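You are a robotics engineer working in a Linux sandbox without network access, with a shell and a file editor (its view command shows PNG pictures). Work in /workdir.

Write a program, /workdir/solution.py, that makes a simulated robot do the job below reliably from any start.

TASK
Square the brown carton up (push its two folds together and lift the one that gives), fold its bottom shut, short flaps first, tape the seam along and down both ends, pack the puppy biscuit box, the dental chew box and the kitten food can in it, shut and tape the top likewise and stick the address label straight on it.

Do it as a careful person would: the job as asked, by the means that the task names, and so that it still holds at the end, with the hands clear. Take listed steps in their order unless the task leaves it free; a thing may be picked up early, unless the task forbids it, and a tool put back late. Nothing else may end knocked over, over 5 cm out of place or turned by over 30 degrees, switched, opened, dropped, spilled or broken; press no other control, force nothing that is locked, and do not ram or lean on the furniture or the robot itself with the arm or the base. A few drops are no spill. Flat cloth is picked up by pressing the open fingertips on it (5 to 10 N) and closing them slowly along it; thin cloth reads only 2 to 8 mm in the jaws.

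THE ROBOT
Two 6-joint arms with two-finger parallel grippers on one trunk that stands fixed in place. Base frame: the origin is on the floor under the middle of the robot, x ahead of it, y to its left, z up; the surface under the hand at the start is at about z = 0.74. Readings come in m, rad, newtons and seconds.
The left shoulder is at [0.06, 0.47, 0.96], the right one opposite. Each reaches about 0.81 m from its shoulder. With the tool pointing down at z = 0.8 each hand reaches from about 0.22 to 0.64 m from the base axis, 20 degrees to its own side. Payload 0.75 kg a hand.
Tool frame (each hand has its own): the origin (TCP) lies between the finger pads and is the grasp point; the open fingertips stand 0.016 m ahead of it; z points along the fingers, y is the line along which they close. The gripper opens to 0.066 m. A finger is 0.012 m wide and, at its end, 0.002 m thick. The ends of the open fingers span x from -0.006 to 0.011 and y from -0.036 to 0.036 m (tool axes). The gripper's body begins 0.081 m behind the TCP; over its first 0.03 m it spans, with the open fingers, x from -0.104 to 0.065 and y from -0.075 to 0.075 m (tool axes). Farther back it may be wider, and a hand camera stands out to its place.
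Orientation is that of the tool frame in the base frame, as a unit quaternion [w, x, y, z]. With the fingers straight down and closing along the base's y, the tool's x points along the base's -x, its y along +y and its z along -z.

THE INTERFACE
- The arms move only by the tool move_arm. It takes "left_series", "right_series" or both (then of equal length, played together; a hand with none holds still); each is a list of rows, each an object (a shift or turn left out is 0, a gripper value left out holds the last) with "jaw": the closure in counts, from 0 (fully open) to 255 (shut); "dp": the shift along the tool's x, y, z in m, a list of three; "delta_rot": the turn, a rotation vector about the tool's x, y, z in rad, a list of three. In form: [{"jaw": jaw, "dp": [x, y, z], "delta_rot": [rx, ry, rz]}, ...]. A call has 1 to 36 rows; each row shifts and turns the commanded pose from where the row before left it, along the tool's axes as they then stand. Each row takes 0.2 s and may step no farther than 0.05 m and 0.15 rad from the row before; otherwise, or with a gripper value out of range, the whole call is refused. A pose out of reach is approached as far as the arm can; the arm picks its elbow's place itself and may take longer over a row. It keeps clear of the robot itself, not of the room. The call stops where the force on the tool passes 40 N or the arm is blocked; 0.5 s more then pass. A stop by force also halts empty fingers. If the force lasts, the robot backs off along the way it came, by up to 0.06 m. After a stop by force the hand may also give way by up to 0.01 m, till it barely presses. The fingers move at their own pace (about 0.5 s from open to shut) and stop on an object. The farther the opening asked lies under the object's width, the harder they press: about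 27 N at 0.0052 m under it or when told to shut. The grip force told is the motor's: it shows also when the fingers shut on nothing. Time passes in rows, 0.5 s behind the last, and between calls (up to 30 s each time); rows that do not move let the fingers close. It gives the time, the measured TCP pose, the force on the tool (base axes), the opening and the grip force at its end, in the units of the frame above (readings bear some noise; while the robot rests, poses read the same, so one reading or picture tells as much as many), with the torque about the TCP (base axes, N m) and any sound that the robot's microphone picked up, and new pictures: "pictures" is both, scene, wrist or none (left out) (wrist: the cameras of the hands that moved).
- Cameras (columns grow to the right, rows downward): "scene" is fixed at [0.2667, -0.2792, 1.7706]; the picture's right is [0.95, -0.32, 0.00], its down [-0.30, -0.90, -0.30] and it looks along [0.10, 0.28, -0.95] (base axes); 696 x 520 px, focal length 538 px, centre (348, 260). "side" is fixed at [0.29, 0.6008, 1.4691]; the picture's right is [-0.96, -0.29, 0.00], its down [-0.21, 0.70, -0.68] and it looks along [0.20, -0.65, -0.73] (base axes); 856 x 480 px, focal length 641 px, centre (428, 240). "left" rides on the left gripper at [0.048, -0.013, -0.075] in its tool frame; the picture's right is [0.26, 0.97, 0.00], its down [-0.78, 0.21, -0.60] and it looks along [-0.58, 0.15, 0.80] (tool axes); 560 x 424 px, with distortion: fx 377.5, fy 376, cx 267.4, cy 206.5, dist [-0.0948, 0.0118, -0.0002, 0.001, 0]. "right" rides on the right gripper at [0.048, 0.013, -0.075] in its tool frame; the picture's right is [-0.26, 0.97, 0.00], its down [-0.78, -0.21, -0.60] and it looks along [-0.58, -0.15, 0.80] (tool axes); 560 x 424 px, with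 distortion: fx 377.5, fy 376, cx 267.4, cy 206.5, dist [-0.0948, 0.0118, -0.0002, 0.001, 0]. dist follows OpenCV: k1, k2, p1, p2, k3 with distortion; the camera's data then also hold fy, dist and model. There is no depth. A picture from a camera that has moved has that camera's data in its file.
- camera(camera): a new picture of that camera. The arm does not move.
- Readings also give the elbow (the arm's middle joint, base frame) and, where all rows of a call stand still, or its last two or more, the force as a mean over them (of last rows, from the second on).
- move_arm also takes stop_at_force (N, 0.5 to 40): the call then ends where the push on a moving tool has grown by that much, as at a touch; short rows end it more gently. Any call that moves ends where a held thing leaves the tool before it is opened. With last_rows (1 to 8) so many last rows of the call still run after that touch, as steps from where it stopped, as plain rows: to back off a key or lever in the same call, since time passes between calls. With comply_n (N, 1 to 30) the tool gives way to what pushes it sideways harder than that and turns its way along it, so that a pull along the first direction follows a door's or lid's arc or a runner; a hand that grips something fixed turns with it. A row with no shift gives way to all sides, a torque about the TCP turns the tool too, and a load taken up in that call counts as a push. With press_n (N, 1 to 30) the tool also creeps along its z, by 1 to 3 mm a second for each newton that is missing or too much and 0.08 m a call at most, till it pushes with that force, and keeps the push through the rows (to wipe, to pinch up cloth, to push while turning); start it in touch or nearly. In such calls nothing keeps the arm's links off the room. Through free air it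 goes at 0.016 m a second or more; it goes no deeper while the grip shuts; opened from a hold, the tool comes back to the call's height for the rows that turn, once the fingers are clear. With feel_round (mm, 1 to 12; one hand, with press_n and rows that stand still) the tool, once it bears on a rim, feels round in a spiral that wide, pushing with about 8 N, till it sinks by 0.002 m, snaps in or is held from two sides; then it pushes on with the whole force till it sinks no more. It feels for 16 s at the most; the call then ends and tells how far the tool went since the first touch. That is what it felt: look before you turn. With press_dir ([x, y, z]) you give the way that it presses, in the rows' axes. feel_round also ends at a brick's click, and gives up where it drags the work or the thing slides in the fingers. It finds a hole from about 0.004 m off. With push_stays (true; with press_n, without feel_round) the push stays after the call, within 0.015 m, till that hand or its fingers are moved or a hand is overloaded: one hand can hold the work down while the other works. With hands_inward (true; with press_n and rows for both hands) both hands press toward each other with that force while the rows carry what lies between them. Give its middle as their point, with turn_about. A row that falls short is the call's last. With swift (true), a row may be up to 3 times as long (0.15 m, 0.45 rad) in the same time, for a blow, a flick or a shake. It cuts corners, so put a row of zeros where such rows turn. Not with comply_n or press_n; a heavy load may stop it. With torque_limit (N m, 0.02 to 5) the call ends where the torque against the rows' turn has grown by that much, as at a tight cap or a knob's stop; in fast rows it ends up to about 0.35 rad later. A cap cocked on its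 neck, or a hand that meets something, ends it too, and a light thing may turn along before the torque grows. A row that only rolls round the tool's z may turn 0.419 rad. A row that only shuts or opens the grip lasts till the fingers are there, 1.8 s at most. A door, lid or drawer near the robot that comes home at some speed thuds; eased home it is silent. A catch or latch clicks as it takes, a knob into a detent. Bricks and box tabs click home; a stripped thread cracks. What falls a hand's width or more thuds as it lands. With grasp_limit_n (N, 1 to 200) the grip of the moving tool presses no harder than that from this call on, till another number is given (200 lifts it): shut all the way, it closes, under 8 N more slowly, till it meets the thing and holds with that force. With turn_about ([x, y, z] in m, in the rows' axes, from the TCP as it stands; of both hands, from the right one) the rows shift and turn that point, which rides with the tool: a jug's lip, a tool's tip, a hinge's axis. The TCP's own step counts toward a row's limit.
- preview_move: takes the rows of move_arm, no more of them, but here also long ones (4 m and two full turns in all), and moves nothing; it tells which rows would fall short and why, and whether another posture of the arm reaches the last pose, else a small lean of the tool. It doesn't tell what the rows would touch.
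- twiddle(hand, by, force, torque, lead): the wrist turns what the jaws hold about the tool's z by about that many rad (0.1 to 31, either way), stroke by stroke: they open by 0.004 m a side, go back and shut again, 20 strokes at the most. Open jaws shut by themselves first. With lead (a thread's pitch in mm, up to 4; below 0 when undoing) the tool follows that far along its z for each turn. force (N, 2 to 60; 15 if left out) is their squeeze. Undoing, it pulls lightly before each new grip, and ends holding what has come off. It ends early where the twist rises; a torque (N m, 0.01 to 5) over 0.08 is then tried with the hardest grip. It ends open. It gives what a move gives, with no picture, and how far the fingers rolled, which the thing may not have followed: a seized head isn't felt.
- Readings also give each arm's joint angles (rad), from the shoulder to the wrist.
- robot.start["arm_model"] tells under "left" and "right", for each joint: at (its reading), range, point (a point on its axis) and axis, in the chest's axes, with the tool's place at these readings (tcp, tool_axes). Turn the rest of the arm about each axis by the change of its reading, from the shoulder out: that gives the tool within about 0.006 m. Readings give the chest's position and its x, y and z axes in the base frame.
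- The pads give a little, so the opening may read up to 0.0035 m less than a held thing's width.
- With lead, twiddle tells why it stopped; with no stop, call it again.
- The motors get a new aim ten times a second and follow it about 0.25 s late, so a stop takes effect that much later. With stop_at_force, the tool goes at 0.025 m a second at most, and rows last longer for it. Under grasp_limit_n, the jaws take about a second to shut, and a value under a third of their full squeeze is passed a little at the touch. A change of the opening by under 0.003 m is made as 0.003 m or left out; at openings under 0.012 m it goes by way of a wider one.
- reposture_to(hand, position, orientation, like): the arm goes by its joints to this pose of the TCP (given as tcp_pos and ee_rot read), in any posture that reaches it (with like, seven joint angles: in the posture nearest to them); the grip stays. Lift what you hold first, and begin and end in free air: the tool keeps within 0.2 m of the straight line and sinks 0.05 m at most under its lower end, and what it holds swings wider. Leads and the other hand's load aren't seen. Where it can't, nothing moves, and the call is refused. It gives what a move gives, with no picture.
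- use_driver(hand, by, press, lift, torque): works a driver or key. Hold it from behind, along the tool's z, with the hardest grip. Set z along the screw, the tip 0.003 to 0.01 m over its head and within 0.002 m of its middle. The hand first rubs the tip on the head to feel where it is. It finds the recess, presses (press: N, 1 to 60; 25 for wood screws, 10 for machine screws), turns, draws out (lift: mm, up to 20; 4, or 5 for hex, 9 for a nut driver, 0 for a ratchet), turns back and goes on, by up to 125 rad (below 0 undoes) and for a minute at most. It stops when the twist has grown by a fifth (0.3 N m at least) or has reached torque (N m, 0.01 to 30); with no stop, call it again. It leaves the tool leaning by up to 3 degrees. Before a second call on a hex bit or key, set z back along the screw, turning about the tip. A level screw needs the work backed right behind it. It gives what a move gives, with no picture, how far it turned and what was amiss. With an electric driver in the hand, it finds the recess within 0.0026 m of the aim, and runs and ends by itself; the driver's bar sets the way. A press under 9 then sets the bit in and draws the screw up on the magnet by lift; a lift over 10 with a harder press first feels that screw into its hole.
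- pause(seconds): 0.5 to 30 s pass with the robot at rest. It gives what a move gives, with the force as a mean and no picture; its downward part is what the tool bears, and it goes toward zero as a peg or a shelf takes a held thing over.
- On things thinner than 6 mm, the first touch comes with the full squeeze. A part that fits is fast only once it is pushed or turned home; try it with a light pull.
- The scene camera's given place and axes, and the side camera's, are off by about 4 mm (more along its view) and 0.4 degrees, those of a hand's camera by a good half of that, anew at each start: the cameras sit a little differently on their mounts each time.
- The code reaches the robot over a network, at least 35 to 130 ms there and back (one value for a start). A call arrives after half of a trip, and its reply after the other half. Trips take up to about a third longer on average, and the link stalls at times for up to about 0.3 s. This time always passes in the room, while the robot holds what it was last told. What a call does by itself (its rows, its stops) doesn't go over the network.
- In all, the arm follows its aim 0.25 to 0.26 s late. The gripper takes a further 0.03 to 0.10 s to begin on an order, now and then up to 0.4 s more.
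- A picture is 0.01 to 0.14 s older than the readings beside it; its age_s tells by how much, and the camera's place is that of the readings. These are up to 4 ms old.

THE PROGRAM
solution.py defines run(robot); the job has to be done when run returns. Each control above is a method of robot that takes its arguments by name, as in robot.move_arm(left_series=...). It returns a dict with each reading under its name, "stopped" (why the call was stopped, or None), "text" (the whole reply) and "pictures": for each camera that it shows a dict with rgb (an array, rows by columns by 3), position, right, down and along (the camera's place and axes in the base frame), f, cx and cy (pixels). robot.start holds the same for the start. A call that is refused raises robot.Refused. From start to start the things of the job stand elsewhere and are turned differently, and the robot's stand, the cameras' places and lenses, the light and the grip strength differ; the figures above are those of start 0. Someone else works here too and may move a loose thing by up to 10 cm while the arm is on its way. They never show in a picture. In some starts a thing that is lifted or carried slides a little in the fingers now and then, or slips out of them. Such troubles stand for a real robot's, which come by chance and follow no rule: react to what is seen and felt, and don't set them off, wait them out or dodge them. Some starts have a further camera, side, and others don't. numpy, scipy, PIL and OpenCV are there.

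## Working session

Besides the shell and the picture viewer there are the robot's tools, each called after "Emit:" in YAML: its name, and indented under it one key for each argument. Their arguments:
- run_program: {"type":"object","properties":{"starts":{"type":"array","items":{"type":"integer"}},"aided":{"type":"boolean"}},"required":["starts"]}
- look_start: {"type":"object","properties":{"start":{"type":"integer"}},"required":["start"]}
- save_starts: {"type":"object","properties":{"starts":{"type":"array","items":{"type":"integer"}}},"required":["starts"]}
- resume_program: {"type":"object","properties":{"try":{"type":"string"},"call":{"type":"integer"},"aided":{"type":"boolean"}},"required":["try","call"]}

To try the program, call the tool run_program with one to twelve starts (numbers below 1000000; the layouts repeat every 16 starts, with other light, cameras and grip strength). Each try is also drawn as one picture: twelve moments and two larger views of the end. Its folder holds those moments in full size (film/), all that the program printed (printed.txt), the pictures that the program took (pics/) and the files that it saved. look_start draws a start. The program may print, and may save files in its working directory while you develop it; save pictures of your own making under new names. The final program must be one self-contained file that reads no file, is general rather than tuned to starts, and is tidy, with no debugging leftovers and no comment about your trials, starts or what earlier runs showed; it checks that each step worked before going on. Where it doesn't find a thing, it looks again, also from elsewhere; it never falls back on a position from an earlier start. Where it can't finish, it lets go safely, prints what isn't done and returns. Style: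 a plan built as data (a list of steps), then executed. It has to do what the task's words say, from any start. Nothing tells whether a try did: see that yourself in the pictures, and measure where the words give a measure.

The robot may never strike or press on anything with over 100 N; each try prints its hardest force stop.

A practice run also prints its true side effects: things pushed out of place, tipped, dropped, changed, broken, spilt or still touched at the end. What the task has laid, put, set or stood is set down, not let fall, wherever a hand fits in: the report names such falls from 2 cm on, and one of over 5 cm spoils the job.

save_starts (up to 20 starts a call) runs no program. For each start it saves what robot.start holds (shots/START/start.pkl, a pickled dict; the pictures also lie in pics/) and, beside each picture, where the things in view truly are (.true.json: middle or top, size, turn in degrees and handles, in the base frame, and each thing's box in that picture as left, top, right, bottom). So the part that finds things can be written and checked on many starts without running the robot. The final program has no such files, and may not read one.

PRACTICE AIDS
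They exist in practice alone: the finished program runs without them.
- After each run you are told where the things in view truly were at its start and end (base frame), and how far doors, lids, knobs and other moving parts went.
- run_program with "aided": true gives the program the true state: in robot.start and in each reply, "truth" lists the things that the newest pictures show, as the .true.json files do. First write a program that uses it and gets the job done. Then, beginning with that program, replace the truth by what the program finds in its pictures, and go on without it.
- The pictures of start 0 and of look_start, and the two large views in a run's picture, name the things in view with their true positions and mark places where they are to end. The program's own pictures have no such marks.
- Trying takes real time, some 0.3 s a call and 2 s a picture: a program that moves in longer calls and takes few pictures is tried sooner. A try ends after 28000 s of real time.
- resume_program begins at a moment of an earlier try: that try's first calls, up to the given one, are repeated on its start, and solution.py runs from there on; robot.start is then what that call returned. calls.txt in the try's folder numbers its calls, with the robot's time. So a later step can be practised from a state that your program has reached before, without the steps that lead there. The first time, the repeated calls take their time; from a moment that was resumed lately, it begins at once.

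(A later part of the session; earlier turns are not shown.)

```bash
cd /workdir; cat src/b_arm.py
```

```text
# ---------------------------------------------------------------- the arms

HANDS = ("left", "right")
SIDE = {"left": 1, "right": -1}
OTHER = {"left": "right", "right": "left"}
SHOULDER = {hand: vec(0.06, 0.47 * side, 0.96) for hand, side in SIDE.items()}
MIRROR = {"left": vec(-1, 1, 1, -1, 1, -1), "right": np.ones(6)}
UPPER, UPPER_BEND, FORE, HAND, TIP = 0.3059, 0.1974, 0.3, 0.1998, 0.016
LIMITS = np.array([[-3.05, 3.05], [-1.81, 1.22], [0.26, 3.1], [-3.05, 3.05], [0.08, 2.19], [-3.05, 3.05]])
OPEN, SHUT, FULL_GRIP = 0.066, 0.0, 200
STIFFNESS = vec(80, 225, 165, 65, 85, 28)
FRICTION = vec(4.2, 4.0, 4.0, 2.0, 1.8, 4.8) / 1000
FRICTION_PER_LOAD = vec(0, 0.48, 0.4, 0, 0, 0)
SAG = np.array([[0, 11, 0, 0, 0, 0], [0, 24, 19, 0, 0, 0], [0, 19, 9, 35, 24, 0]]) / 1000
STAND = [block((-0.4, 0.175), (-0.62, 0.62), (0.7, 0.835))] + [drum(0.06, 0.47 * side, 0.075, (0.8, 1.0))
                                                                for side in SIDE.values()]
GRIPPER = {hand: [block((-0.035, 0.022), (-0.075, 0.075), (-0.098, -0.073)),
                  block((0.02, 0.063), (-0.013 * side - 0.014, -0.013 * side + 0.014), (-0.09, -0.068)),
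                  block((-0.105, -0.04), (-0.027, 0.027), (-0.14, -0.097)),
                  block((-0.035, 0.032), (-0.032, 0.032), (-0.215, -0.098))] for hand, side in SIDE.items()}
GRIPPER_SKIN = {hand: skin(parts, 0.017) for hand, parts in GRIPPER.items()}
LINK = [block((-0.035, 0.035), (-0.035, 0.035), (0, FORE))]
LINK_SKIN = skin(LINK, 0.04)
FINGER_SKIN = np.array([(x * min(0.003 + 0.32 * back, 0.023), y * min(0.002 + 0.37 * back, 0.025), TIP - back)
                        for back in np.arange(0, 0.09, 0.008) for x in (-1, 1) for y in (0, 1)])


def tip(point, R):
    """The tool pose with axes R whose fingertips are at the point."""
    return pose(np.asarray(point, float) - TIP * R[:, 2], R)


def fingers(opening):
    one = FINGER_SKIN + opening / 2 * Y
    return np.vstack([one, one * vec(1, -1, 1)])


def forward(hand, q):
    """Tool pose, elbow and wrist for six joint angles (counted as on the right arm)."""
    elbow = SHOULDER[hand] + UPPER * (rz(q[0]) @ ry(q[1] + UPPER_BEND))[:, 2]
    R = rz(q[0]) @ ry(q[1] + q[2])
    wrist = elbow + FORE * R[:, 2]
    R = R @ rz(q[3]) @ ry(q[4]) @ rz(q[5])
    return pose(wrist + HAND * R[:, 2], R), elbow, wrist


def solve(hand, T):
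    """The joint angles for a tool pose, with the elbow up and the wrist bent forward, and how far they keep from
    their nearest limit: below 0 where the pose is out of reach."""
    w = T[:3, 3] - HAND * T[:3, 2] - SHOULDER[hand]
    far = math.hypot(*w)
    d = min(max(far, 0.05), UPPER + FORE - 0.0001)
    q0 = math.atan2(w[1], w[0])
    lean = math.atan2(math.hypot(w[0], w[1]), w[2]) - math.acos((UPPER ** 2 + d * d - FORE ** 2) / (2 * UPPER * d))
    q1 = lean - UPPER_BEND
    q2 = math.acos((d * d - UPPER ** 2 - FORE ** 2) / (2 * UPPER * FORE)) + UPPER_BEND
    M = (rz(q0) @ ry(q1 + q2)).T @ T[:3, :3]
    q = vec(q0, q1, q2, math.atan2(M[1, 2], M[0, 2]), math.acos(min(1, max(-1, M[2, 2]))),
            math.atan2(M[2, 1], -M[2, 0]))
    return q, min((q - LIMITS[:, 0]).min(), (LIMITS[:, 1] - q).min()) - 10 * abs(far - d)


def posture(hand, T):
    """The joint angles that reach a tool pose, or very nearly."""
    q, slack = solve(hand, T)
    if slack < -0.12:
        raise Failure(f"the {hand} arm cannot reach {T[:3, 3].round(3)}")
    return np.clip(q, *LIMITS.T)


def links(hand, q):
    """The frames of the tool, the forearm and the upper arm."""
    T, elbow, wrist = forward(hand, q)
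    level = rz(q[0])
    return T, pose(elbow, level @ ry(q[1] + q[2])), pose(SHOULDER[hand], level @ ry(q[1] + UPPER_BEND))


def arm_parts(hand, q, opening):
    T, fore, upper = links(hand, q)
    jaws = [block((-wide, wide), (-opening / 2 - wide, opening / 2 + wide), z)
            for wide, z in ((0.012, (-0.012, TIP)), (0.024, (-0.073, -0.012)))]
    return placed(T, GRIPPER[hand] + jaws) + placed(fore, LINK) + placed(upper, LINK)


def arm_skin(hand, q, opening):
    """Points on the fingers, and on the rest of the hand and the forearm."""
    T, fore, _ = links(hand, q)
    return apply(T, fingers(opening)), np.vstack([apply(T, GRIPPER_SKIN[hand]), apply(fore, LINK_SKIN)])


def levers(hand, q):
    """The tool pose, the points where weights act and a function that gives the joint torques of a force."""
    T, elbow, wrist = forward(hand, q)
    level, fore = rz(q[0])[:, 1], rz(q[0]) @ ry(q[1] + q[2])
    axes = np.array([Z, level, level, fore[:, 2], (fore @ rz(q[3]))[:, 1], T[:3, 2]])
    pivots = np.array([SHOULDER[hand], SHOULDER[hand], elbow, wrist, wrist, wrist])
    return T, (elbow, wrist, T[:3, 3]), lambda point, force: (np.cross(axes, point - pivots)) @ force


def give(hand, q, load, push):
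    """How far the joints must be commanded past where they are for the hand to push with a force."""
    T, _, torque = levers(hand, q)
    return torque(apply(T, load.touch), push) / STIFFNESS


class Load:
    """What a hand carries: a thing in whose frame the tool has the pose grip, and the point with which it touches."""

    def __init__(self, thing=None, grip=np.eye(4), share=1.0, touch=None):
        self.thing, self.grip = thing, grip
        self.parts = placed(inv(grip), thing.own) if thing else []
        self.skin = skin(self.parts, 0.02) if thing else np.zeros((0, 3))
        self.mass, self.centre = (share * thing.mass, apply(inv(grip), thing.centre)) if thing else (0.0, 0 * Z)
        self.touch = TIP * Z if touch is None else apply(inv(grip), touch)


class Arm:
    """One soft arm. It leads each wanted pose by the sag and the friction of its joints, and by the wanted push."""

    def __init__(self, hand, reading):
        self.hand, self.opening, self.load, self.anchored = hand, OPEN, Load(), False
        self.zero, self.flex, self.play, self.way = np.zeros((4, 6))
        self.read(reading)
        self.sent = self.read_pose
        self.stay()

    def read(self, reading):
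        h = self.hand
        w, x, y, z = reading[h + "_ee_rot"]
        self.read_pose = pose(reading[h + "_tcp_pos"], Rotation.from_quat([x, y, z, w]).as_matrix())
        self.joints = np.array(reading[h + "_joint angles"])[[0, 1, 3, 4, 5, 6]] * MIRROR[h]
        self.width = reading[h + "_width"]

    def weight_lag(self, q):
        T, points, torque = levers(self.hand, q)
        lag = sum(sag * torque(point, Z) for sag, point in zip(SAG, points))
        return lag + torque(apply(T, self.load.centre), 9.81 * self.load.mass * Z) / STIFFNESS

    def error(self, lag):
        """How far the joints truly stand from their readings."""
        return self.zero - self.flex * lag - self.play * np.tanh(lag / 0.0005)

    @property
    def true_joints(self):
        return self.joints + self.error(self.weight_lag(self.joints))

    @property
    def pose(self):
        return forward(self.hand, self.true_joints)[0]

    @property
    def miss(self):
        """How far the point that touches stands from its goal."""
        return apply(self.pose, self.load.touch) - apply(self.goal, self.load.touch)

    def stay(self):
        """Want the pose that the arm has now."""
        self.q, self.goal, self.push, self.offset = self.true_joints, self.pose, np.zeros(3), np.zeros(3)

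    def feel(self, steering=0.7):
        """From now on allow for where the surface truly is along the push, and steer against the miss across it."""
        way = self.push / max(np.linalg.norm(self.push), 1e-9)
        steered = self.offset - steering * self.miss
        self.offset = np.clip(steered + way * (way @ (self.miss - steered)), -0.015, 0.015)

    def skin(self, q):
        return np.vstack([*arm_skin(self.hand, q, self.opening), apply(forward(self.hand, q)[0], self.load.skin)])

    def parts(self, q):
        return arm_parts(self.hand, q, self.opening) + placed(forward(self.hand, q)[0], self.load.parts)

    def lead(self, q, way, push):
        """The pose to command so that the joints come to q and the hand pushes as wanted."""
        lag = self.weight_lag(q)
        friction = way * (FRICTION + FRICTION_PER_LOAD * np.abs(lag))
        return forward(self.hand, q - self.error(lag) + lag + friction + give(self.hand, q, self.load, push))[0]

    def follow(self, stations):
        """The commanded poses and openings along a list of (pose, push, opening), and the state that they end in."""
        commands, q, way = [], self.q, self.way
        for T, push, opening in stations:
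            last, wanted = q, shifted(T, self.offset)
            if max(gap(forward(self.hand, q)[0], wanted)) > 1e-6:
                q = posture(self.hand, wanted)
            if np.abs(q - last).max() > 1.5:
                raise Failure(f"the {self.hand} wrist would have to swing round")
            way = np.clip(way + (q - last) / 0.002, -1, 1)
            commands.append((self.lead(q, way, push), opening))
        return commands, (T, q, way, push)


def route(arm, goal, obstacles, margin=0.03):
    """Joint angles at the corners of a way to the goal posture that keeps clear of the obstacles."""
    solid, random = Solid(obstacles), np.random.default_rng(0)
    ends = np.minimum(solid.distances(arm.skin(arm.q)), solid.distances(arm.skin(goal)))
    needed = np.minimum(margin, ends - 0.002 - 0.15 * np.abs(ends))

    def stretch(q):
        """How far the wrist is ahead of the shoulder, and how far the forearm leans."""
        return vec(UPPER * math.sin(q[1] + UPPER_BEND) + FORE * math.sin(q[1] + q[2]), q[1] + q[2])

    least = np.minimum(vec(0.03, 1.1), 0.9 * np.minimum(stretch(arm.q), stretch(goal)))

    def free(q):
        return (stretch(q) > least).all() and (solid.distances(arm.skin(q)) >= needed).all()

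    def clear(a, b):
        steps = np.linspace(0, 1, int(np.abs(b - a).max() / 0.05) + 2)[1:-1]
        return all(free(a + s * (b - a)) for s in random.permutation(steps))

    if clear(arm.q, goal):
        return [arm.q, goal]
    trees = [[arm.q]], [[goal]]
    for attempt in range(1500):
        wish = arm.q + random.random(6) * (goal - arm.q) + random.normal(size=6) * (0.2 + attempt / 1000)
        wish = np.clip(wish, LIMITS[:, 0] + 0.1, LIMITS[:, 1] - 0.1)
        grown, other = trees[attempt % 2], trees[1 - attempt % 2]
        near = min(grown, key=lambda way: np.abs(way[-1] - wish).sum())
        new = near[-1] + (wish - near[-1]) * min(1, 0.7 / np.abs(wish - near[-1]).max())
        if not (free(new) and clear(near[-1], new)):
            continue
        grown.append(near + [new])
        near = min(other, key=lambda way: np.abs(way[-1] - new).sum())
        if clear(new, near[-1]):
            corners = (grown[-1] + near[::-1])[::-1 if attempt % 2 else 1]
            way = corners[:1]
            while len(corners) > 1:
                reach = next(k for k in range(len(corners) - 1, 0, -1) if k == 1 or clear(corners[0], corners[k]))
                corners = corners[reach:]
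                way.append(corners[0])
            return way
    if margin > 0.01:
        return route(arm, goal, obstacles, margin / 2)
    raise Failure(f"the {arm.hand} arm finds no free way")


def paced(hand, corners, pace):
    """Joint angles, one set for each row, along the corners of a way."""
    rows = []
    for a, b in zip(corners, corners[1:]):
        fine = np.linspace(a, b, int(np.abs(b - a).max() / 0.02) + 2)
        poses = [forward(hand, q)[0] for q in fine]
        gaps = np.array([gap(A, B) for A, B in zip(poses, poses[1:])]) / vec(0.042, 0.13)
        length = np.append(0, np.cumsum(np.maximum(gaps.max(1), np.abs(fine[1] - fine[0]).max() / 0.2))) / pace
        marks = np.linspace(0, length[-1], math.ceil(length[-1] + 1e-9) + 1)[1:]
        rows += [a + s * (b - a) for s in np.interp(marks, length, np.linspace(0, 1, len(fine)))] + [b]
    return rows[:-1]


def path_from(start, poses):
    """The poses of a way; they are given as one pose, as a list of poses or as a shift."""
    if not isinstance(poses, np.ndarray):
        return [start, *poses]
    return [start, poses if poses.ndim == 2 else shifted(start, poses)]


def lay_out(stations, left=(), right=(), push=None, jaws=None, speed=0.025, turn=0.1, dwell=0):
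    """Add a leg to the hands' stations, one for each row.

    The hands go together through their poses, at a speed and a turn per row, and then rest for some rows.
    push gives a hand the force (N) that it is to exert from now on, jaws its opening (m).
    """
    paths = {hand: path_from(stations[hand][-1][0], poses) for hand, poses in zip(HANDS, (left, right))}
    count = max(2, *map(len, paths.values())) + dwell
    paths = {hand: path + path[-1:] * (count - len(path)) for hand, path in paths.items()}
    pushes = {hand: (way[-1][1], np.asarray((push or {}).get(hand, way[-1][1]), float))
              for hand, way in stations.items()}
    openings = {hand: (jaws or {}).get(hand, way[-1][2]) for hand, way in stations.items()}
    for k in range(count - 1):
        rows = max(max(d / speed, a / turn) for d, a in [gap(path[k], path[k + 1]) for path in paths.values()])
        if k == 0:
            rows = max(rows, *(np.linalg.norm(b - a) / 3 for a, b in pushes.values()))
        rows = max(1, math.ceil(rows - 1e-4))
        for s, (hand, (a, b)) in itertools.product(np.arange(1, rows + 1) / rows, pushes.items()):
            stations[hand].append((between(paths[hand][k], paths[hand][k + 1], s), b if k else a + s * (b - a),
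                                   openings[hand]))


class Robot:
    """Both arms. Each call has rows for both, since an idle hand would let its push go."""

    def __init__(self, link):
        self.link, self.heard, self.grip_limit = link, "", FULL_GRIP
        self.arm = {hand: Arm(hand, link.start) for hand in HANDS}
        self.left, self.right = self.arm["left"], self.arm["right"]

    def call(self, control, **arguments):
        try:
            reading = getattr(self.link, control)(**arguments)
        except self.link.Refused as refusal:
            raise Failure(f"the robot refused a move ({refusal})") from refusal
        for arm in self.arm.values():
            arm.read(reading)
        self.heard += reading["text"]
        return reading

    def move(self, *legs, may_stop=False):
        """Carry out legs (see lay_out) in one sweep. Returns whether they ran to their end."""
        stations = {hand: [(arm.goal, arm.push, arm.opening)] for hand, arm in self.arm.items()}
        for leg in legs:
            lay_out(stations, **leg)
        commands, ends = zip(*(self.arm[hand].follow(stations[hand][1:]) for hand in HANDS))
        stopped = self.play(commands)
        for (hand, arm), end in zip(self.arm.items(), ends):
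            if not stopped:
                arm.goal, arm.q, arm.way, arm.push = end
                continue
            arm.sent, arm.anchored = arm.read_pose, False
            if any(hand in leg or hand in leg.get("push", ()) for leg in legs):
                arm.stay()
        if stopped and not may_stop:
            raise Failure(f"a move was stopped ({stopped})")
        return not stopped

    def play(self, commands):
        """Send both hands' commanded poses and openings as rows. Returns why they were stopped, or None."""
        rows = [[(arm.sent, arm.opening) for arm in self.arm.values()]]
        for row in zip(*commands):
            pairs = [(A, B, opening) for (A, _), (B, opening) in zip(rows[-1], row)]
            pieces = math.ceil(max(max(d / 0.049, a / 0.148, 1) for d, a in [gap(A, B) for A, B, _ in pairs]))
            rows += [[(between(A, B, (k + 1) / pieces), opening) for A, B, opening in pairs] for k in range(pieces)]
        for first in range(0, len(rows) - 1, 36):
            series = {}
            for arm, own in zip(self.arm.values(), zip(*rows[first:first + 37])):
                steps = [(inv(A) @ B, opening) for (A, _), (B, opening) in zip(own, own[1:])]
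                series[arm.hand + "_series"] = [
                    {"jaw": round(255 * (1 - opening / OPEN)), "dp": D[:3, 3].round(7).tolist(),
                     "delta_rot": rotvec(D[:3, :3]).round(7).tolist()} for D, opening in steps]
                arm.sent, arm.opening = own[-1]
            reading = self.call("move_arm", grasp_limit_n=self.grip_limit, **series)
            if reading["stopped"] or "approached as far" in reading["text"]:
                return reading["stopped"] or "out of reach"
        return None

    def anchor(self, hand):
        """In free air: go to the goal by the joints, after which the commanded pose is known exactly."""
        arm = self.arm[hand]
        arm.push, arm.anchored = np.zeros(3), True
        arm.sent = arm.lead(arm.q, arm.way, arm.push)
        x, y, z, w = Rotation.from_matrix(arm.sent[:3, :3]).as_quat().tolist()
        self.call("reposture_to", hand=hand, position=arm.sent[:3, 3].tolist(), orientation=[w, x, y, z],
                  like=np.insert(arm.q * MIRROR[hand], 2, 0.0).tolist())

    def travel(self, obstacles, goals, jaws=None):
        """Take hands through free air to their goals, round the obstacles and each other."""
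        ends, rows = {hand: posture(hand, T) for hand, T in goals.items()}, {}
        order = sorted(ends, key=lambda hand: -self.apart({hand: ends[hand]}))
        for hand in order:
            arm, other = self.arm[hand], self.arm[OTHER[hand]]
            arm.offset, arm.opening = np.zeros(3), (jaws or {}).get(hand, arm.opening)
            beside = other.parts(ends[other.hand] if other.hand in rows else other.q)
            rows[hand] = paced(hand, route(arm, ends[hand], obstacles + beside), 0.5 if arm.load.parts else 1)
        together = all(self.apart({hand: way[min(k, len(way) - 1)] for hand, way in rows.items()}) > 0.04
                       for k in range(max(map(len, rows.values()))))
        for hands in [order] if together else [[hand] for hand in order]:
            self.move(dict({hand: [forward(hand, q)[0] for q in rows[hand]] for hand in hands}, speed=1, turn=1))
        for hand in order:
            arm = self.arm[hand]
            if (not arm.anchored or np.linalg.norm(arm.miss) > 0.015) and not self.arm[OTHER[hand]].push.any():
                self.anchor(hand)

    def apart(self, joints):
        """The room between the arms, with some of them at other joint angles."""
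        left, right = (joints.get(hand, self.arm[hand].q) for hand in HANDS)
        return Solid(self.right.parts(right)).distances(self.left.skin(left)).min()
```

```bash
cd /workdir; grep -n "viewpoint\|measure_grip\|twist" dev/*.py | head -20; sed -n '/^def locate/,$p' src/d_things.py | head -60; sed -n '/^class Thing/,/^class Good/p' src/d_things.py
```

```text
dev/dry.py:20:def measure_grip(job):
dev/dry.py:24:        job.travel(dict(left=job.viewpoint('left',eyes,middle)),dict(left=OPEN))
dev/hooks.py:85:_measure_grip = measure_grip
dev/hooks.py:86:def measure_grip(job):
dev/hooks.py:87:    state = _measure_grip(job); grip = gun_grip(*state); job.robot.link.camera(camera='scene'); g = job.robot.link.truth.get('red tape gun'); G = job.robot.right.pose @ inv(grip)
dev/s1.py:12:def viewpoint(eyes, hand, eye, target, roll):
dev/s1.py:24:        r.travel(STAND + UNKNOWN, {h: viewpoint(e, h, *s[h]) for h in HANDS})
dev/x5.py:23:    grip, robot.heard = measure_grip(job), ""
dev/x6.py:15:    job.travel({hand: job.viewpoint(hand, [apply(K, [-side * x, side * y, top + z]) for x, y, z in END_VIEWS], apply(K, [-side * LONG / 2, 0, top - 0.02])) for hand, side in SIDE.items()}, dict.fromkeys(HANDS, OPEN))
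def locate(thing, views, others, near=None, reach=(0.12, 0.12), turn=0.6):
    """Find a thing in pictures and settle the doubts about it. Returns whether it was found."""
    others = [Solid(others)] if others else []
    found = [(guess, *search(guess, views, others, near, reach, turn)) for guess in [thing] + thing.doubts]
    guess, state, _, quality = max(found, key=lambda result: result[2])
    if quality >= thing.sure:
        vars(thing).update(vars(guess), state=state, doubts=[])
    return quality >= thing.sure


def table_edge(views):
    """How far ahead the table's grey top begins, behind its wooden rim."""
    xs = np.arange(0.17, 0.34, 0.003)
    lines = np.array([[(x, y, TABLE) for y in np.linspace(-0.45, 0.3, 60)] for x in xs])
    return xs[np.argmax(showing(views, "grey", lines + 0.006 * X) * showing(views, "card", lines - 0.005 * X))]
class Thing:
    """A rigid thing that stands at the state x, y, yaw. It looks the same after each period of yaw.

    Its halo is room round its thin parts that the hands keep out of.
    """

    def __init__(self, name, parts, period, sure=0.45, mass=0.1, centre=(0, 0, 0.02), halo=()):
        self.name, self.own, self.period, self.sure, self.mass, self.centre = name, parts, period, sure, mass, centre
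        self.state, self.lift, self.spread = None, 0.0, vec(0.008, 0.008, 0.1 if period else 0)
        self.doubts, self.halo = [], halo

    def shape(self, state):
        return placed(shifted(spot(*state[:3]), self.lift * Z), self.own)

    def variants(self, state):
        """Other states worth a try, too far off to be reached by small changes."""
        return []

    @property
    def parts(self):
        return [] if self.state is None else self.shape(self.state)

    @property
    def frame(self):
        return spot(*self.state[:3])

    def move_to(self, T):
        self.state[:3] = T[0, 3], T[1, 3], math.atan2(T[1, 0], T[0, 0])

    def at(self, x, y, yaw):
        """The same thing at another place."""
        other = copy.deepcopy(self)
        other.state[:3] = x, y, yaw
        return other

    def fall(self, T, lift):
        """It has dropped from about the pose T on to something lift high."""
        self.doubt()
        self.move_to(T)
        self.lift = lift

    def doubt(self):
        """Before its state is changed: till it is seen again, it may also have stayed as it is."""
        doubts, self.doubts = self.doubts, []
        self.doubts = [copy.deepcopy(self)] + doubts


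class Good(Thing):
```

```bash
cd /workdir; cat dev/dry.py; cat /tmp/d.sh; cat dev/hooks.py
```

```text
"""dry.py layouts... : run the plan on the kinematic mock, with the finder stubbed"""
exec(open('/workdir/dev/off.py').read())
sys.path.insert(0,'/workdir/dev'); from lay import truth
import os
def setup(n):
    m=Mock(n); job=Job(m); T=truth(n); c=T['brown carton']
    job.carton.state=vec(*c['centre'][:2],rad(c['yaw']+180),rad(178),0,0,0,0)
    for g in job.goods: t=T[g.name]; g.state=vec(*t['centre'][:2],rad(t['yaw']))
    t=T['address label']; job.label.state=vec(*t['centre'][:2],rad(t['yaw']+90))
    f=f'/tmp/gun{n}.pkl'
    if not os.path.exists(f):
        V=[View(k,d) for k,d in m.start['pictures'].items()]; job.gun.sure=0.2
        locate(job.gun,V,[],vec(0.38,-0.45,0),(0.17,0.22),0.8); pickle.dump(job.gun.state,open(f,'wb'))
    job.gun.state=pickle.load(open(f,'rb'))
    job.edge=0.225 if n in (2,3,6,10,12) else 0.275; job.gun_place=job.gun.frame; job.furnish()
    for h in HANDS: job.robot.anchor(h)
    return m,job
Job.find=lambda s,t,*a,**k: t.doubts.clear() or True
Eyes.shoot=lambda s,c: None
def measure_grip(job):
    middle=apply(job.robot.right.pose@inv(gun_grip(*GUN_HANGS)),[0.15,0,0.029])
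    for bearing in (180,140):
        eyes=[middle+far*rz(job.carton.state[2]+rad(bearing+aside))@slant(X,Z,up) for far in (0.3,0.26,0.36) for aside in (0,-12,12,-24) for up in (20,32,8)]
        job.travel(dict(left=job.viewpoint('left',eyes,middle)),dict(left=OPEN))
    return vec(49,0.05,0.016,0,0)
def holds(*a): return lambda r: None
def arrived(*a): return lambda r: None
_p=Job.perform
Job.perform=lambda s,script: _p(s,[{k:v for k,v in l.items() if k not in('check','feel','unless')} for l in script])
_rd=Mock.reading
def rd(s): r=_rd(s); r['text']='rip snap'; return r
Mock.reading=rd
_w=Job.weigh; OUT=[]
def w(s,write,choices,*a,**k):
    t=time.time(); c,v=_w(s,write,choices,*a,**k); name=getattr(write,'func',write).__name__
    OUT.append(f"{name[:14]}={c:.1f}"+(f"({time.time()-t:.0f}s)" if time.time()-t>3 else '')+('['+' '.join(f'{n[:9]}:{x}' for n,x in v.items() if x!=choices[n][0])+']' if VERB or c>LIM else '')+('\n        '+explain(s,write(**v),*a)+'\n       ' if c>LIM else '')); return c,v
Job.weigh=w
def explain(job,script,touched,room=0.025,top=6,lim=0.5):
    "labelled worst margins of a script"
    named=[('furn',p) for p in job.furniture]+[(t.name[:7],p) for t in job.things if t not in touched and all(t is not a.load.thing for a in job.robot.arm.values()) for p in t.parts+placed(t.frame,t.halo)]
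    solid=Solid([p for _,p in named]); arms=job.robot.arm; L={}
    def note(i,what,m,raw): 
        if m<L.get((i,what),(9,))[0]: L[(i,what)]=(m,raw)
    def near(P): d=solid.distances(P); return named[d.argmin()][0],d.min()
    stations={h:[(a.goal,a.push,a.opening)] for h,a in arms.items()}; joints={h:a.q for h,a in arms.items()}; loads={h:a.load for h,a in arms.items()}
    for i,leg in enumerate(script):
        loads.update(leg.get('load',{})); P={**(P if i else {h:a.push for h,a in arms.items()}),**leg.get('push',{})}
        if 'sweep' in leg:
            n,d=near(leg['sweep']); note(i,'sweep-'+n,(d+0.003)/room,d); rest=np.percentile(np.append(leg['sweep'][leg['sweep'][:,2]<TABLE+0.01,0],1),15)-job.edge; note(i,'edge',(rest+0.01)/0.03,rest)
        hands=[h for h in HANDS if h in leg]; stations={h:w[-1:] for h,w in stations.items()}; coarse=99 if 'travel' in leg else 1
        lay_out(stations,**{**motion(leg),'push':None,'dwell':0,'speed':0.05*coarse,'turn':0.3*coarse})
        for k in range(1,len(stations['left']) if hands else 0):
            for h in hands:
                T,_,o=stations[h][k]; last=joints[h]; joints[h],slack=solve(h,T); q=joints[h]; tips,body=arm_skin(h,q,o)
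                m=np.concatenate([q-LIMITS[:,0],LIMITS[:,1]-q]); note(i,h[0]+('-reach' if slack<m.min()-1e-6 else f'-q{m.argmin()%6}'),slack/0.25,slack)
                note(i,h[0]+'-jump',(1.6*coarse-np.abs(q-last).max())/0.8,0)
                n,d=near(np.vstack([tips,apply(T,loads[h].skin)])); note(i,h[0]+'-tips-'+n,(d+0.008)/room,d)
                n,d=near(body); note(i,h[0]+'-body-'+n,(d+0.003)/room,d); d=body[:,2].min()-TABLE; note(i,h[0]+'-table',(d+0.003)/room,d)
            right=arm_parts('right',joints['right'],stations['right'][k][2])+placed(stations['right'][k][0],loads['right'].parts)
            d=Solid(right).distances(np.vstack(arm_skin('left',joints['left'],stations['left'][k][2]))).min(); note(i,'arms',(d+0.005)/0.025,d); d=room_between({h:joints[h]+give(h,joints[h],loads[h],P[h]) for h in HANDS},{h:stations[h][k][2] for h in HANDS}); note(i,'led',(d-0.006)/0.022,d)
    G={}
    for (i,w),(m,raw) in L.items():
        if m<lim: G.setdefault(w,[]).append((m,raw,i))
    return '; '.join(f"{w} {min(v)[1]:.3f}@{min(v)[2]}({min(x[2] for x in v)}-{max(x[2] for x in v)})" for w,v in sorted(G.items(),key=lambda kv:min(kv[1]))[:top])+f' /{len(script)}'
VERB='-v' in sys.argv; LIM=float(os.environ.get('LIM',3))
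if __name__=='__main__':
  for n in [int(a) for a in sys.argv[1:] if a[0]!='-'] or range(16):
    m,job=setup(n); print('==',n,'gun',job.gun.state); t0=time.time()
    for st in PLAN[1:1+int(os.environ.get('N',99))]:
        OUT.clear()
        try:
            st.act(job)
            if st is PLAN[1]: job.carton.state[3]=rad(155); st.act(job)
        except Failure as e: print('  FAIL',st.what,e,' '.join(OUT)); break
        o=[x for x in OUT if VERB or float(x.split('=')[1].split('(')[0].split('[')[0])>LIM]
        if o or VERB: print(f'  {st.what[:22]:22s} t={m.t:.0f}',' '.join(o))
    print('  end t',round(m.t),'calls',m.n,'cpu',round(time.time()-t0))
#!/bin/bash
# d.sh "layouts a" "layouts b" [-v]
cd /workdir; (python3 dev/dry.py $1 $3 > /tmp/a.txt 2>&1 &  python3 dev/dry.py $2 $3 > /tmp/b.txt 2>&1; wait); cat /tmp/a.txt /tmp/b.txt | grep -v '^ *$' | sed -E 's/scripts=[0-9]\.[0-9](\([0-9]+s\))?\[[^]]*\]//g; s/the carton up +t=[0-9]+//' | cut -c1-${W:-250}


# ======== development hooks
import pickle, builtins, time, zlib, base64, traceback
np.set_printoptions(suppress=True, precision=3, linewidth=220)
_log = open('log.txt', 'w')
def print(*a, **k):
    builtins.print(*a, file=_log, **k); _log.flush()
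def mm(v): return str(np.round(1000 * np.asarray(v)).astype(int).tolist()).replace(' ', '')
def ints(v): return str(np.round(np.asarray(v)).astype(int).tolist()).replace(' ', '')
class Link:
    def __init__(s, robot, n=0): s._r = robot; s.start = robot.start; s.n = n; s.Refused = robot.Refused; s.last = robot.start; s.truth = {}; s.t = 0; s.seen = {}; s.sounds = []
    def __getattr__(s, name):
        f = getattr(s._r, name)
        def call(**k):
            r = f(**k); s.n += 1; s.t = r.get('time', s.t)
            if name != 'camera': s.truth = {}; s.last = r
            s.truth.update({t['name']: t for t in r.get('truth', [])})
            for n, t in s.truth.items():
                if 'centre' in t and not n.startswith('brown carton'):
                    c = vec(*t['centre'])
                    if n in s.seen and np.linalg.norm(c - s.seen[n]) > 0.012 and c[2] < 0.79 and s.seen[n][2] < 0.79: print(f'   MOVED [{s.n}] {n} {mm(s.seen[n])}->{mm(c)}')
                    s.seen[n] = c
            for l in r['text'].split('\n'):
                if name != 'camera' and ':' in l and not any(w in l.split(':')[0] for w in ('time','tcp_pos','ee_rot','wrist_force','moment','width','finger_force','joint angles','elbow','chest','allow a turn','stops so far','mean force','truth')):
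                    if l.startswith('heard'): s.sounds.append(l[7:40])
                    else: print('   TXT', s.n, l[:150])
            return r
        return call
def carton_truth(T):
    o = ''
    if 'brown carton' in T: c = T['brown carton']; o = f"C{mm(c['centre'])} y{c['yaw']:.0f} t{c['tilt']} "
    w = [t['now'] for n, t in sorted(T.items()) if n.startswith('brown carton') and n.endswith('wall') and 'now' in t and 'back' not in n]
    if w: o += f'wall={w[0]:.0f} ' if w[0] > 5 else f'wall={w[0]:.1f} '
    for n, t in sorted(T.items()):
        if n.startswith('brown carton') and n.endswith('flap') and abs(t['now']) > 2.5: o += ''.join(w[0] for w in n.split()[2:4]) + f"={t['now']:.0f} "
    return o
def versus(job, thing):
    T = job.robot.link.truth
    if thing.name == 'brown carton':
        P = np.array([p.T[:3, 3] for p in thing.parts]); d = []
        for n, t in T.items():
            if n == 'brown carton' or n.startswith('brown carton') and n.endswith('wall'): e = P[::3] - t['centre']; d.append(e[np.linalg.norm(e, axis=1).argmin()])
        o = f'{mm(thing.state[:2])} {ints(deg(thing.state[2:]))}'
        if d: o += f' err{mm(np.mean(d, 0))}'
        if 'brown carton' in T: o += f" {wrap(deg(thing.state[2]) - T['brown carton']['yaw'], 90):.1f}"
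        return o + ' | ' + carton_truth(T)
    t = T.get('red tape gun' if 'gun' in thing.name else thing.name); o = f'{mm(thing.state[:2])} {deg(thing.state[2]):.0f}'
    if t is None: return o
    c = t['handles'][0] if 'gun' in thing.name else t['centre']
    return o + f" err{mm(thing.state[:2] - c[:2])} {wrap(deg(thing.state[2]) - t['yaw'], 90):.1f} z{c[2]} t{t.get('tilt')}"
JOB = []
def packed(v): return {k: cv2.imencode('.jpg', x, [1, 97])[1] if k == 'rgb' else cv2.imencode('.png', x)[1] if k == 'clear' else x for k, x in v.__dict__.items() if k != 'maps'}
_refine, _locate, _weigh, _move, _find, _survey = refine, locate, Job.weigh, Robot.move, Job.find, Job.survey
QS = []
def refine(*a):
    r = _refine(*a); QS.append(r[1:]); return r
def locate(thing, views, *a, **k):
    QS.clear(); j = JOB[0]; before = thing.state is not None and pickle.loads(pickle.dumps(snapshot(j))); ok = _locate(thing, views, *a, **k)
    print(f"  see[{j.robot.link.n}] {thing.name[:12]} q{max(QS)[1]:.2f}/{len(QS)} " + (versus(j, thing) if ok else 'NOT FOUND ' + carton_truth(j.robot.link.truth)))
    if KEEP or not ok: pickle.dump(dict(views=[packed(v) for v in views], truth=j.robot.link.truth, name=thing.name, state=snapshot(j), before=before), open(f'look{j.robot.link.n}.pkl', 'wb'))
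    return ok
def weigh(s, write, choices, *a, **k):
    c, v = _weigh(s, write, choices, *a, **k)
    print(f"  plan {getattr(write, 'func', write).__name__} {c:.1f}", ' '.join(f'{n}:{x}' for n, x in v.items() if x != choices[n][0])); return c, v
MARKS = {}; SPLIT = SNAP = False; SPLITS = (); NOW = [0]
def move(s, *legs, **k):
    if (SPLIT or NOW[0] in SPLITS) and len(legs) > 1: return all([move(s, l, **k) for l in legs])
    try: return _move(s, *legs, **k)
    finally:
        if legs[0].get('speed') != 1:
            L = s.link; hs = [h for h in HANDS if s.arm[h].push.any() or any(h in l or h in l.get('jaws', ()) for l in legs)]
            g, extra = L.truth.get('red tape gun'), ''
            if g and s.right.load.thing is JOB[0].gun and g['centre'][2] > 0.82:
                G = s.right.pose @ inv(s.right.load.grip); h = vec(*g['handles'][0]); d = unit(vec(*g['centre']) - h); e = G[:3, :3] @ unit([0.094, 0.0168, 0])
                P = h + rot(np.cross(e, d)) @ G[:3, :3] @ (ROLLER - 0.029 * Z); K = inv(JOB[0].carton.frame)
                if 'brown carton' in L.truth:
                    c = L.truth['brown carton']; yaw = JOB[0].carton.state[2]; yaw += rad(wrap(c['yaw'] - deg(yaw), 90)); o = vec(*c['centre']) - JOB[0].carton.frame[:3, 3]
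                    K = inv(pose(vec(*c['centre']) - np.sign(o @ rz(yaw)[:, 1]) * 0.087 * rz(yaw)[:, 1] + 0.053 * Z, rz(yaw)))
                print(f"   g[{L.n}] goal{mm(apply(K, apply(s.right.goal, s.right.load.touch)))} m{mm(K[:3, :3] @ s.right.miss)} true{mm(apply(K, P))} off{mm(K[:3, :3] @ s.right.offset)} p{np.linalg.norm(s.right.push):.0f} F{ints(K[:3, :3] @ L.last['right_wrist_force'])} w{1000 * s.right.width:.0f} lm{mm(s.left.miss)}", ','.join(L.sounds)); L.sounds.clear(); hs = None
            if hs is not None: print(f"   .[{L.n}]", ' '.join(f"{h[0]}{mm(apply(s.arm[h].goal, s.arm[h].load.touch))} m{mm(s.arm[h].miss)} F{ints(L.last[h + '_wrist_force'])} w{1000 * s.arm[h].width:.0f}" for h in hs if h in legs[-1] or h in legs[-1].get('jaws', ()) or h in legs[-1].get('push', ()) or not any(o in legs[-1] or o in legs[-1].get('jaws', ()) for o in HANDS)), carton_truth(L.truth), ','.join(L.sounds)); L.sounds.clear()
            MARKS[f'c{L.n}'] = pickle.loads(pickle.dumps(snapshot(JOB[0])))
            if SNAP: L.camera(camera=JOB[0].eyes.fixed[-1])
Job.weigh, Robot.move = weigh, move
_measure_grip = measure_grip
def measure_grip(job):
    state = _measure_grip(job); grip = gun_grip(*state); job.robot.link.camera(camera='scene'); g = job.robot.link.truth.get('red tape gun'); G = job.robot.right.pose @ inv(grip)
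    print(f"  grip[{job.robot.link.n}] {mm(grip[:3, 3])} {state[0]:.1f} sw{state[3]:.1f} q{max(QS[-5:])[1]:.2f}", g and f"err handle{mm(apply(G, 0.029 * Z) - g['handles'][0])} centre{mm(apply(G, [0.094, 0.0168, 0.029]) - g['centre'])}")
    pickle.dump(dict(views=[packed(v) for v in job.views], truth=job.robot.link.truth, tool=job.robot.right.pose, state=snapshot(job)), open(f'grip{job.robot.link.n}.pkl', 'wb'))
    return state
def snapshot(job):
    return dict(things=[{k: v for k, v in t.__dict__.items() if k not in ('own', 'doubts', 'halo')} for t in [job.carton, job.gun, job.label] + job.goods], names=[t.name for t in job.things], edge=job.edge, gun_place=job.gun_place,
                arms={h: {k: v for k, v in a.__dict__.items() if k != 'load'} for h, a in job.robot.arm.items()}, loads={h: (a.load.thing and a.load.thing.name, {k: v for k, v in a.load.__dict__.items() if k not in ('thing', 'parts')}) for h, a in job.robot.arm.items()}, grip_limit=job.robot.grip_limit, trim=job.eyes.trim, mount=job.eyes.mount, fixed=job.eyes.fixed, n=job.robot.link.n)
def restore(job, S):
    for t, d in zip([job.carton, job.gun, job.label] + job.goods, S['things']): t.__dict__.update({k: v for k, v in d.items() if k not in ('slot', 'sure', 'mass', 'centre', 'halo')})
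    job.things = [t for t in job.things if t.name in S['names']]; job.edge = S['edge']; job.gun_place = S.get('gun_place', job.gun.frame); job.furnish()
    for h in HANDS: job.robot.arm[h].__dict__.update(S['arms'][h])
    for h, (name, d) in S.get('loads', {}).items():
        l = job.robot.arm[h].load; l.__dict__.update(d); l.thing = next((t for t in job.things if t.name == name), None); l.parts = placed(inv(l.grip), l.thing.own) if l.thing else []
    job.robot.grip_limit = S.get('grip_limit', FULL_GRIP)
    job.eyes.trim, job.eyes.mount, job.eyes.fixed = S['trim'], S['mount'], S['fixed']
KEEP, FIRST, LAST, STATE0 = True, 0, 99, None
def run(robot):
    S = pickle.loads(zlib.decompress(base64.b64decode(STATE0))) if STATE0 else None
    link = Link(robot, S['n'] if S else 0)
    if S:
        pics = {c: dict(rgb=np.zeros((4, 4, 3)), right=X, down=Y, along=Z, position=Z, f=1, cx=1, cy=1) for c in HANDS}
        link.start = dict(robot.start, pictures=pics)
    job = Job(link); JOB.append(job); states = {}
    if S: restore(job, S)
    try:
        if 'experiment' in globals(): experiment(job)
        for k, step in enumerate(PLAN):
            if not FIRST <= k <= LAST: continue
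            if k: states[k] = pickle.loads(pickle.dumps(snapshot(job))); pickle.dump(states, open('state.pkl', 'wb'))
            NOW[0] = k; print(f'STEP {k} {step.what} [{link.n}] t={link.t}')
            if not carry_out(job, step._replace(done=lambda job, done=step.done: done(job) or print('  CHECK FAILED'))): print('NOT DONE', step.what); break
        else:
            states[min(LAST, len(PLAN) - 1) + 1] = snapshot(job); pickle.dump(states, open('state.pkl', 'wb')); print('ALL DONE')
    except Exception:
        print(traceback.format_exc()[-1500:])
    pickle.dump({**states, **MARKS}, open('state.pkl', 'wb'))
    print(f'END [{link.n}] t={link.t}')
```

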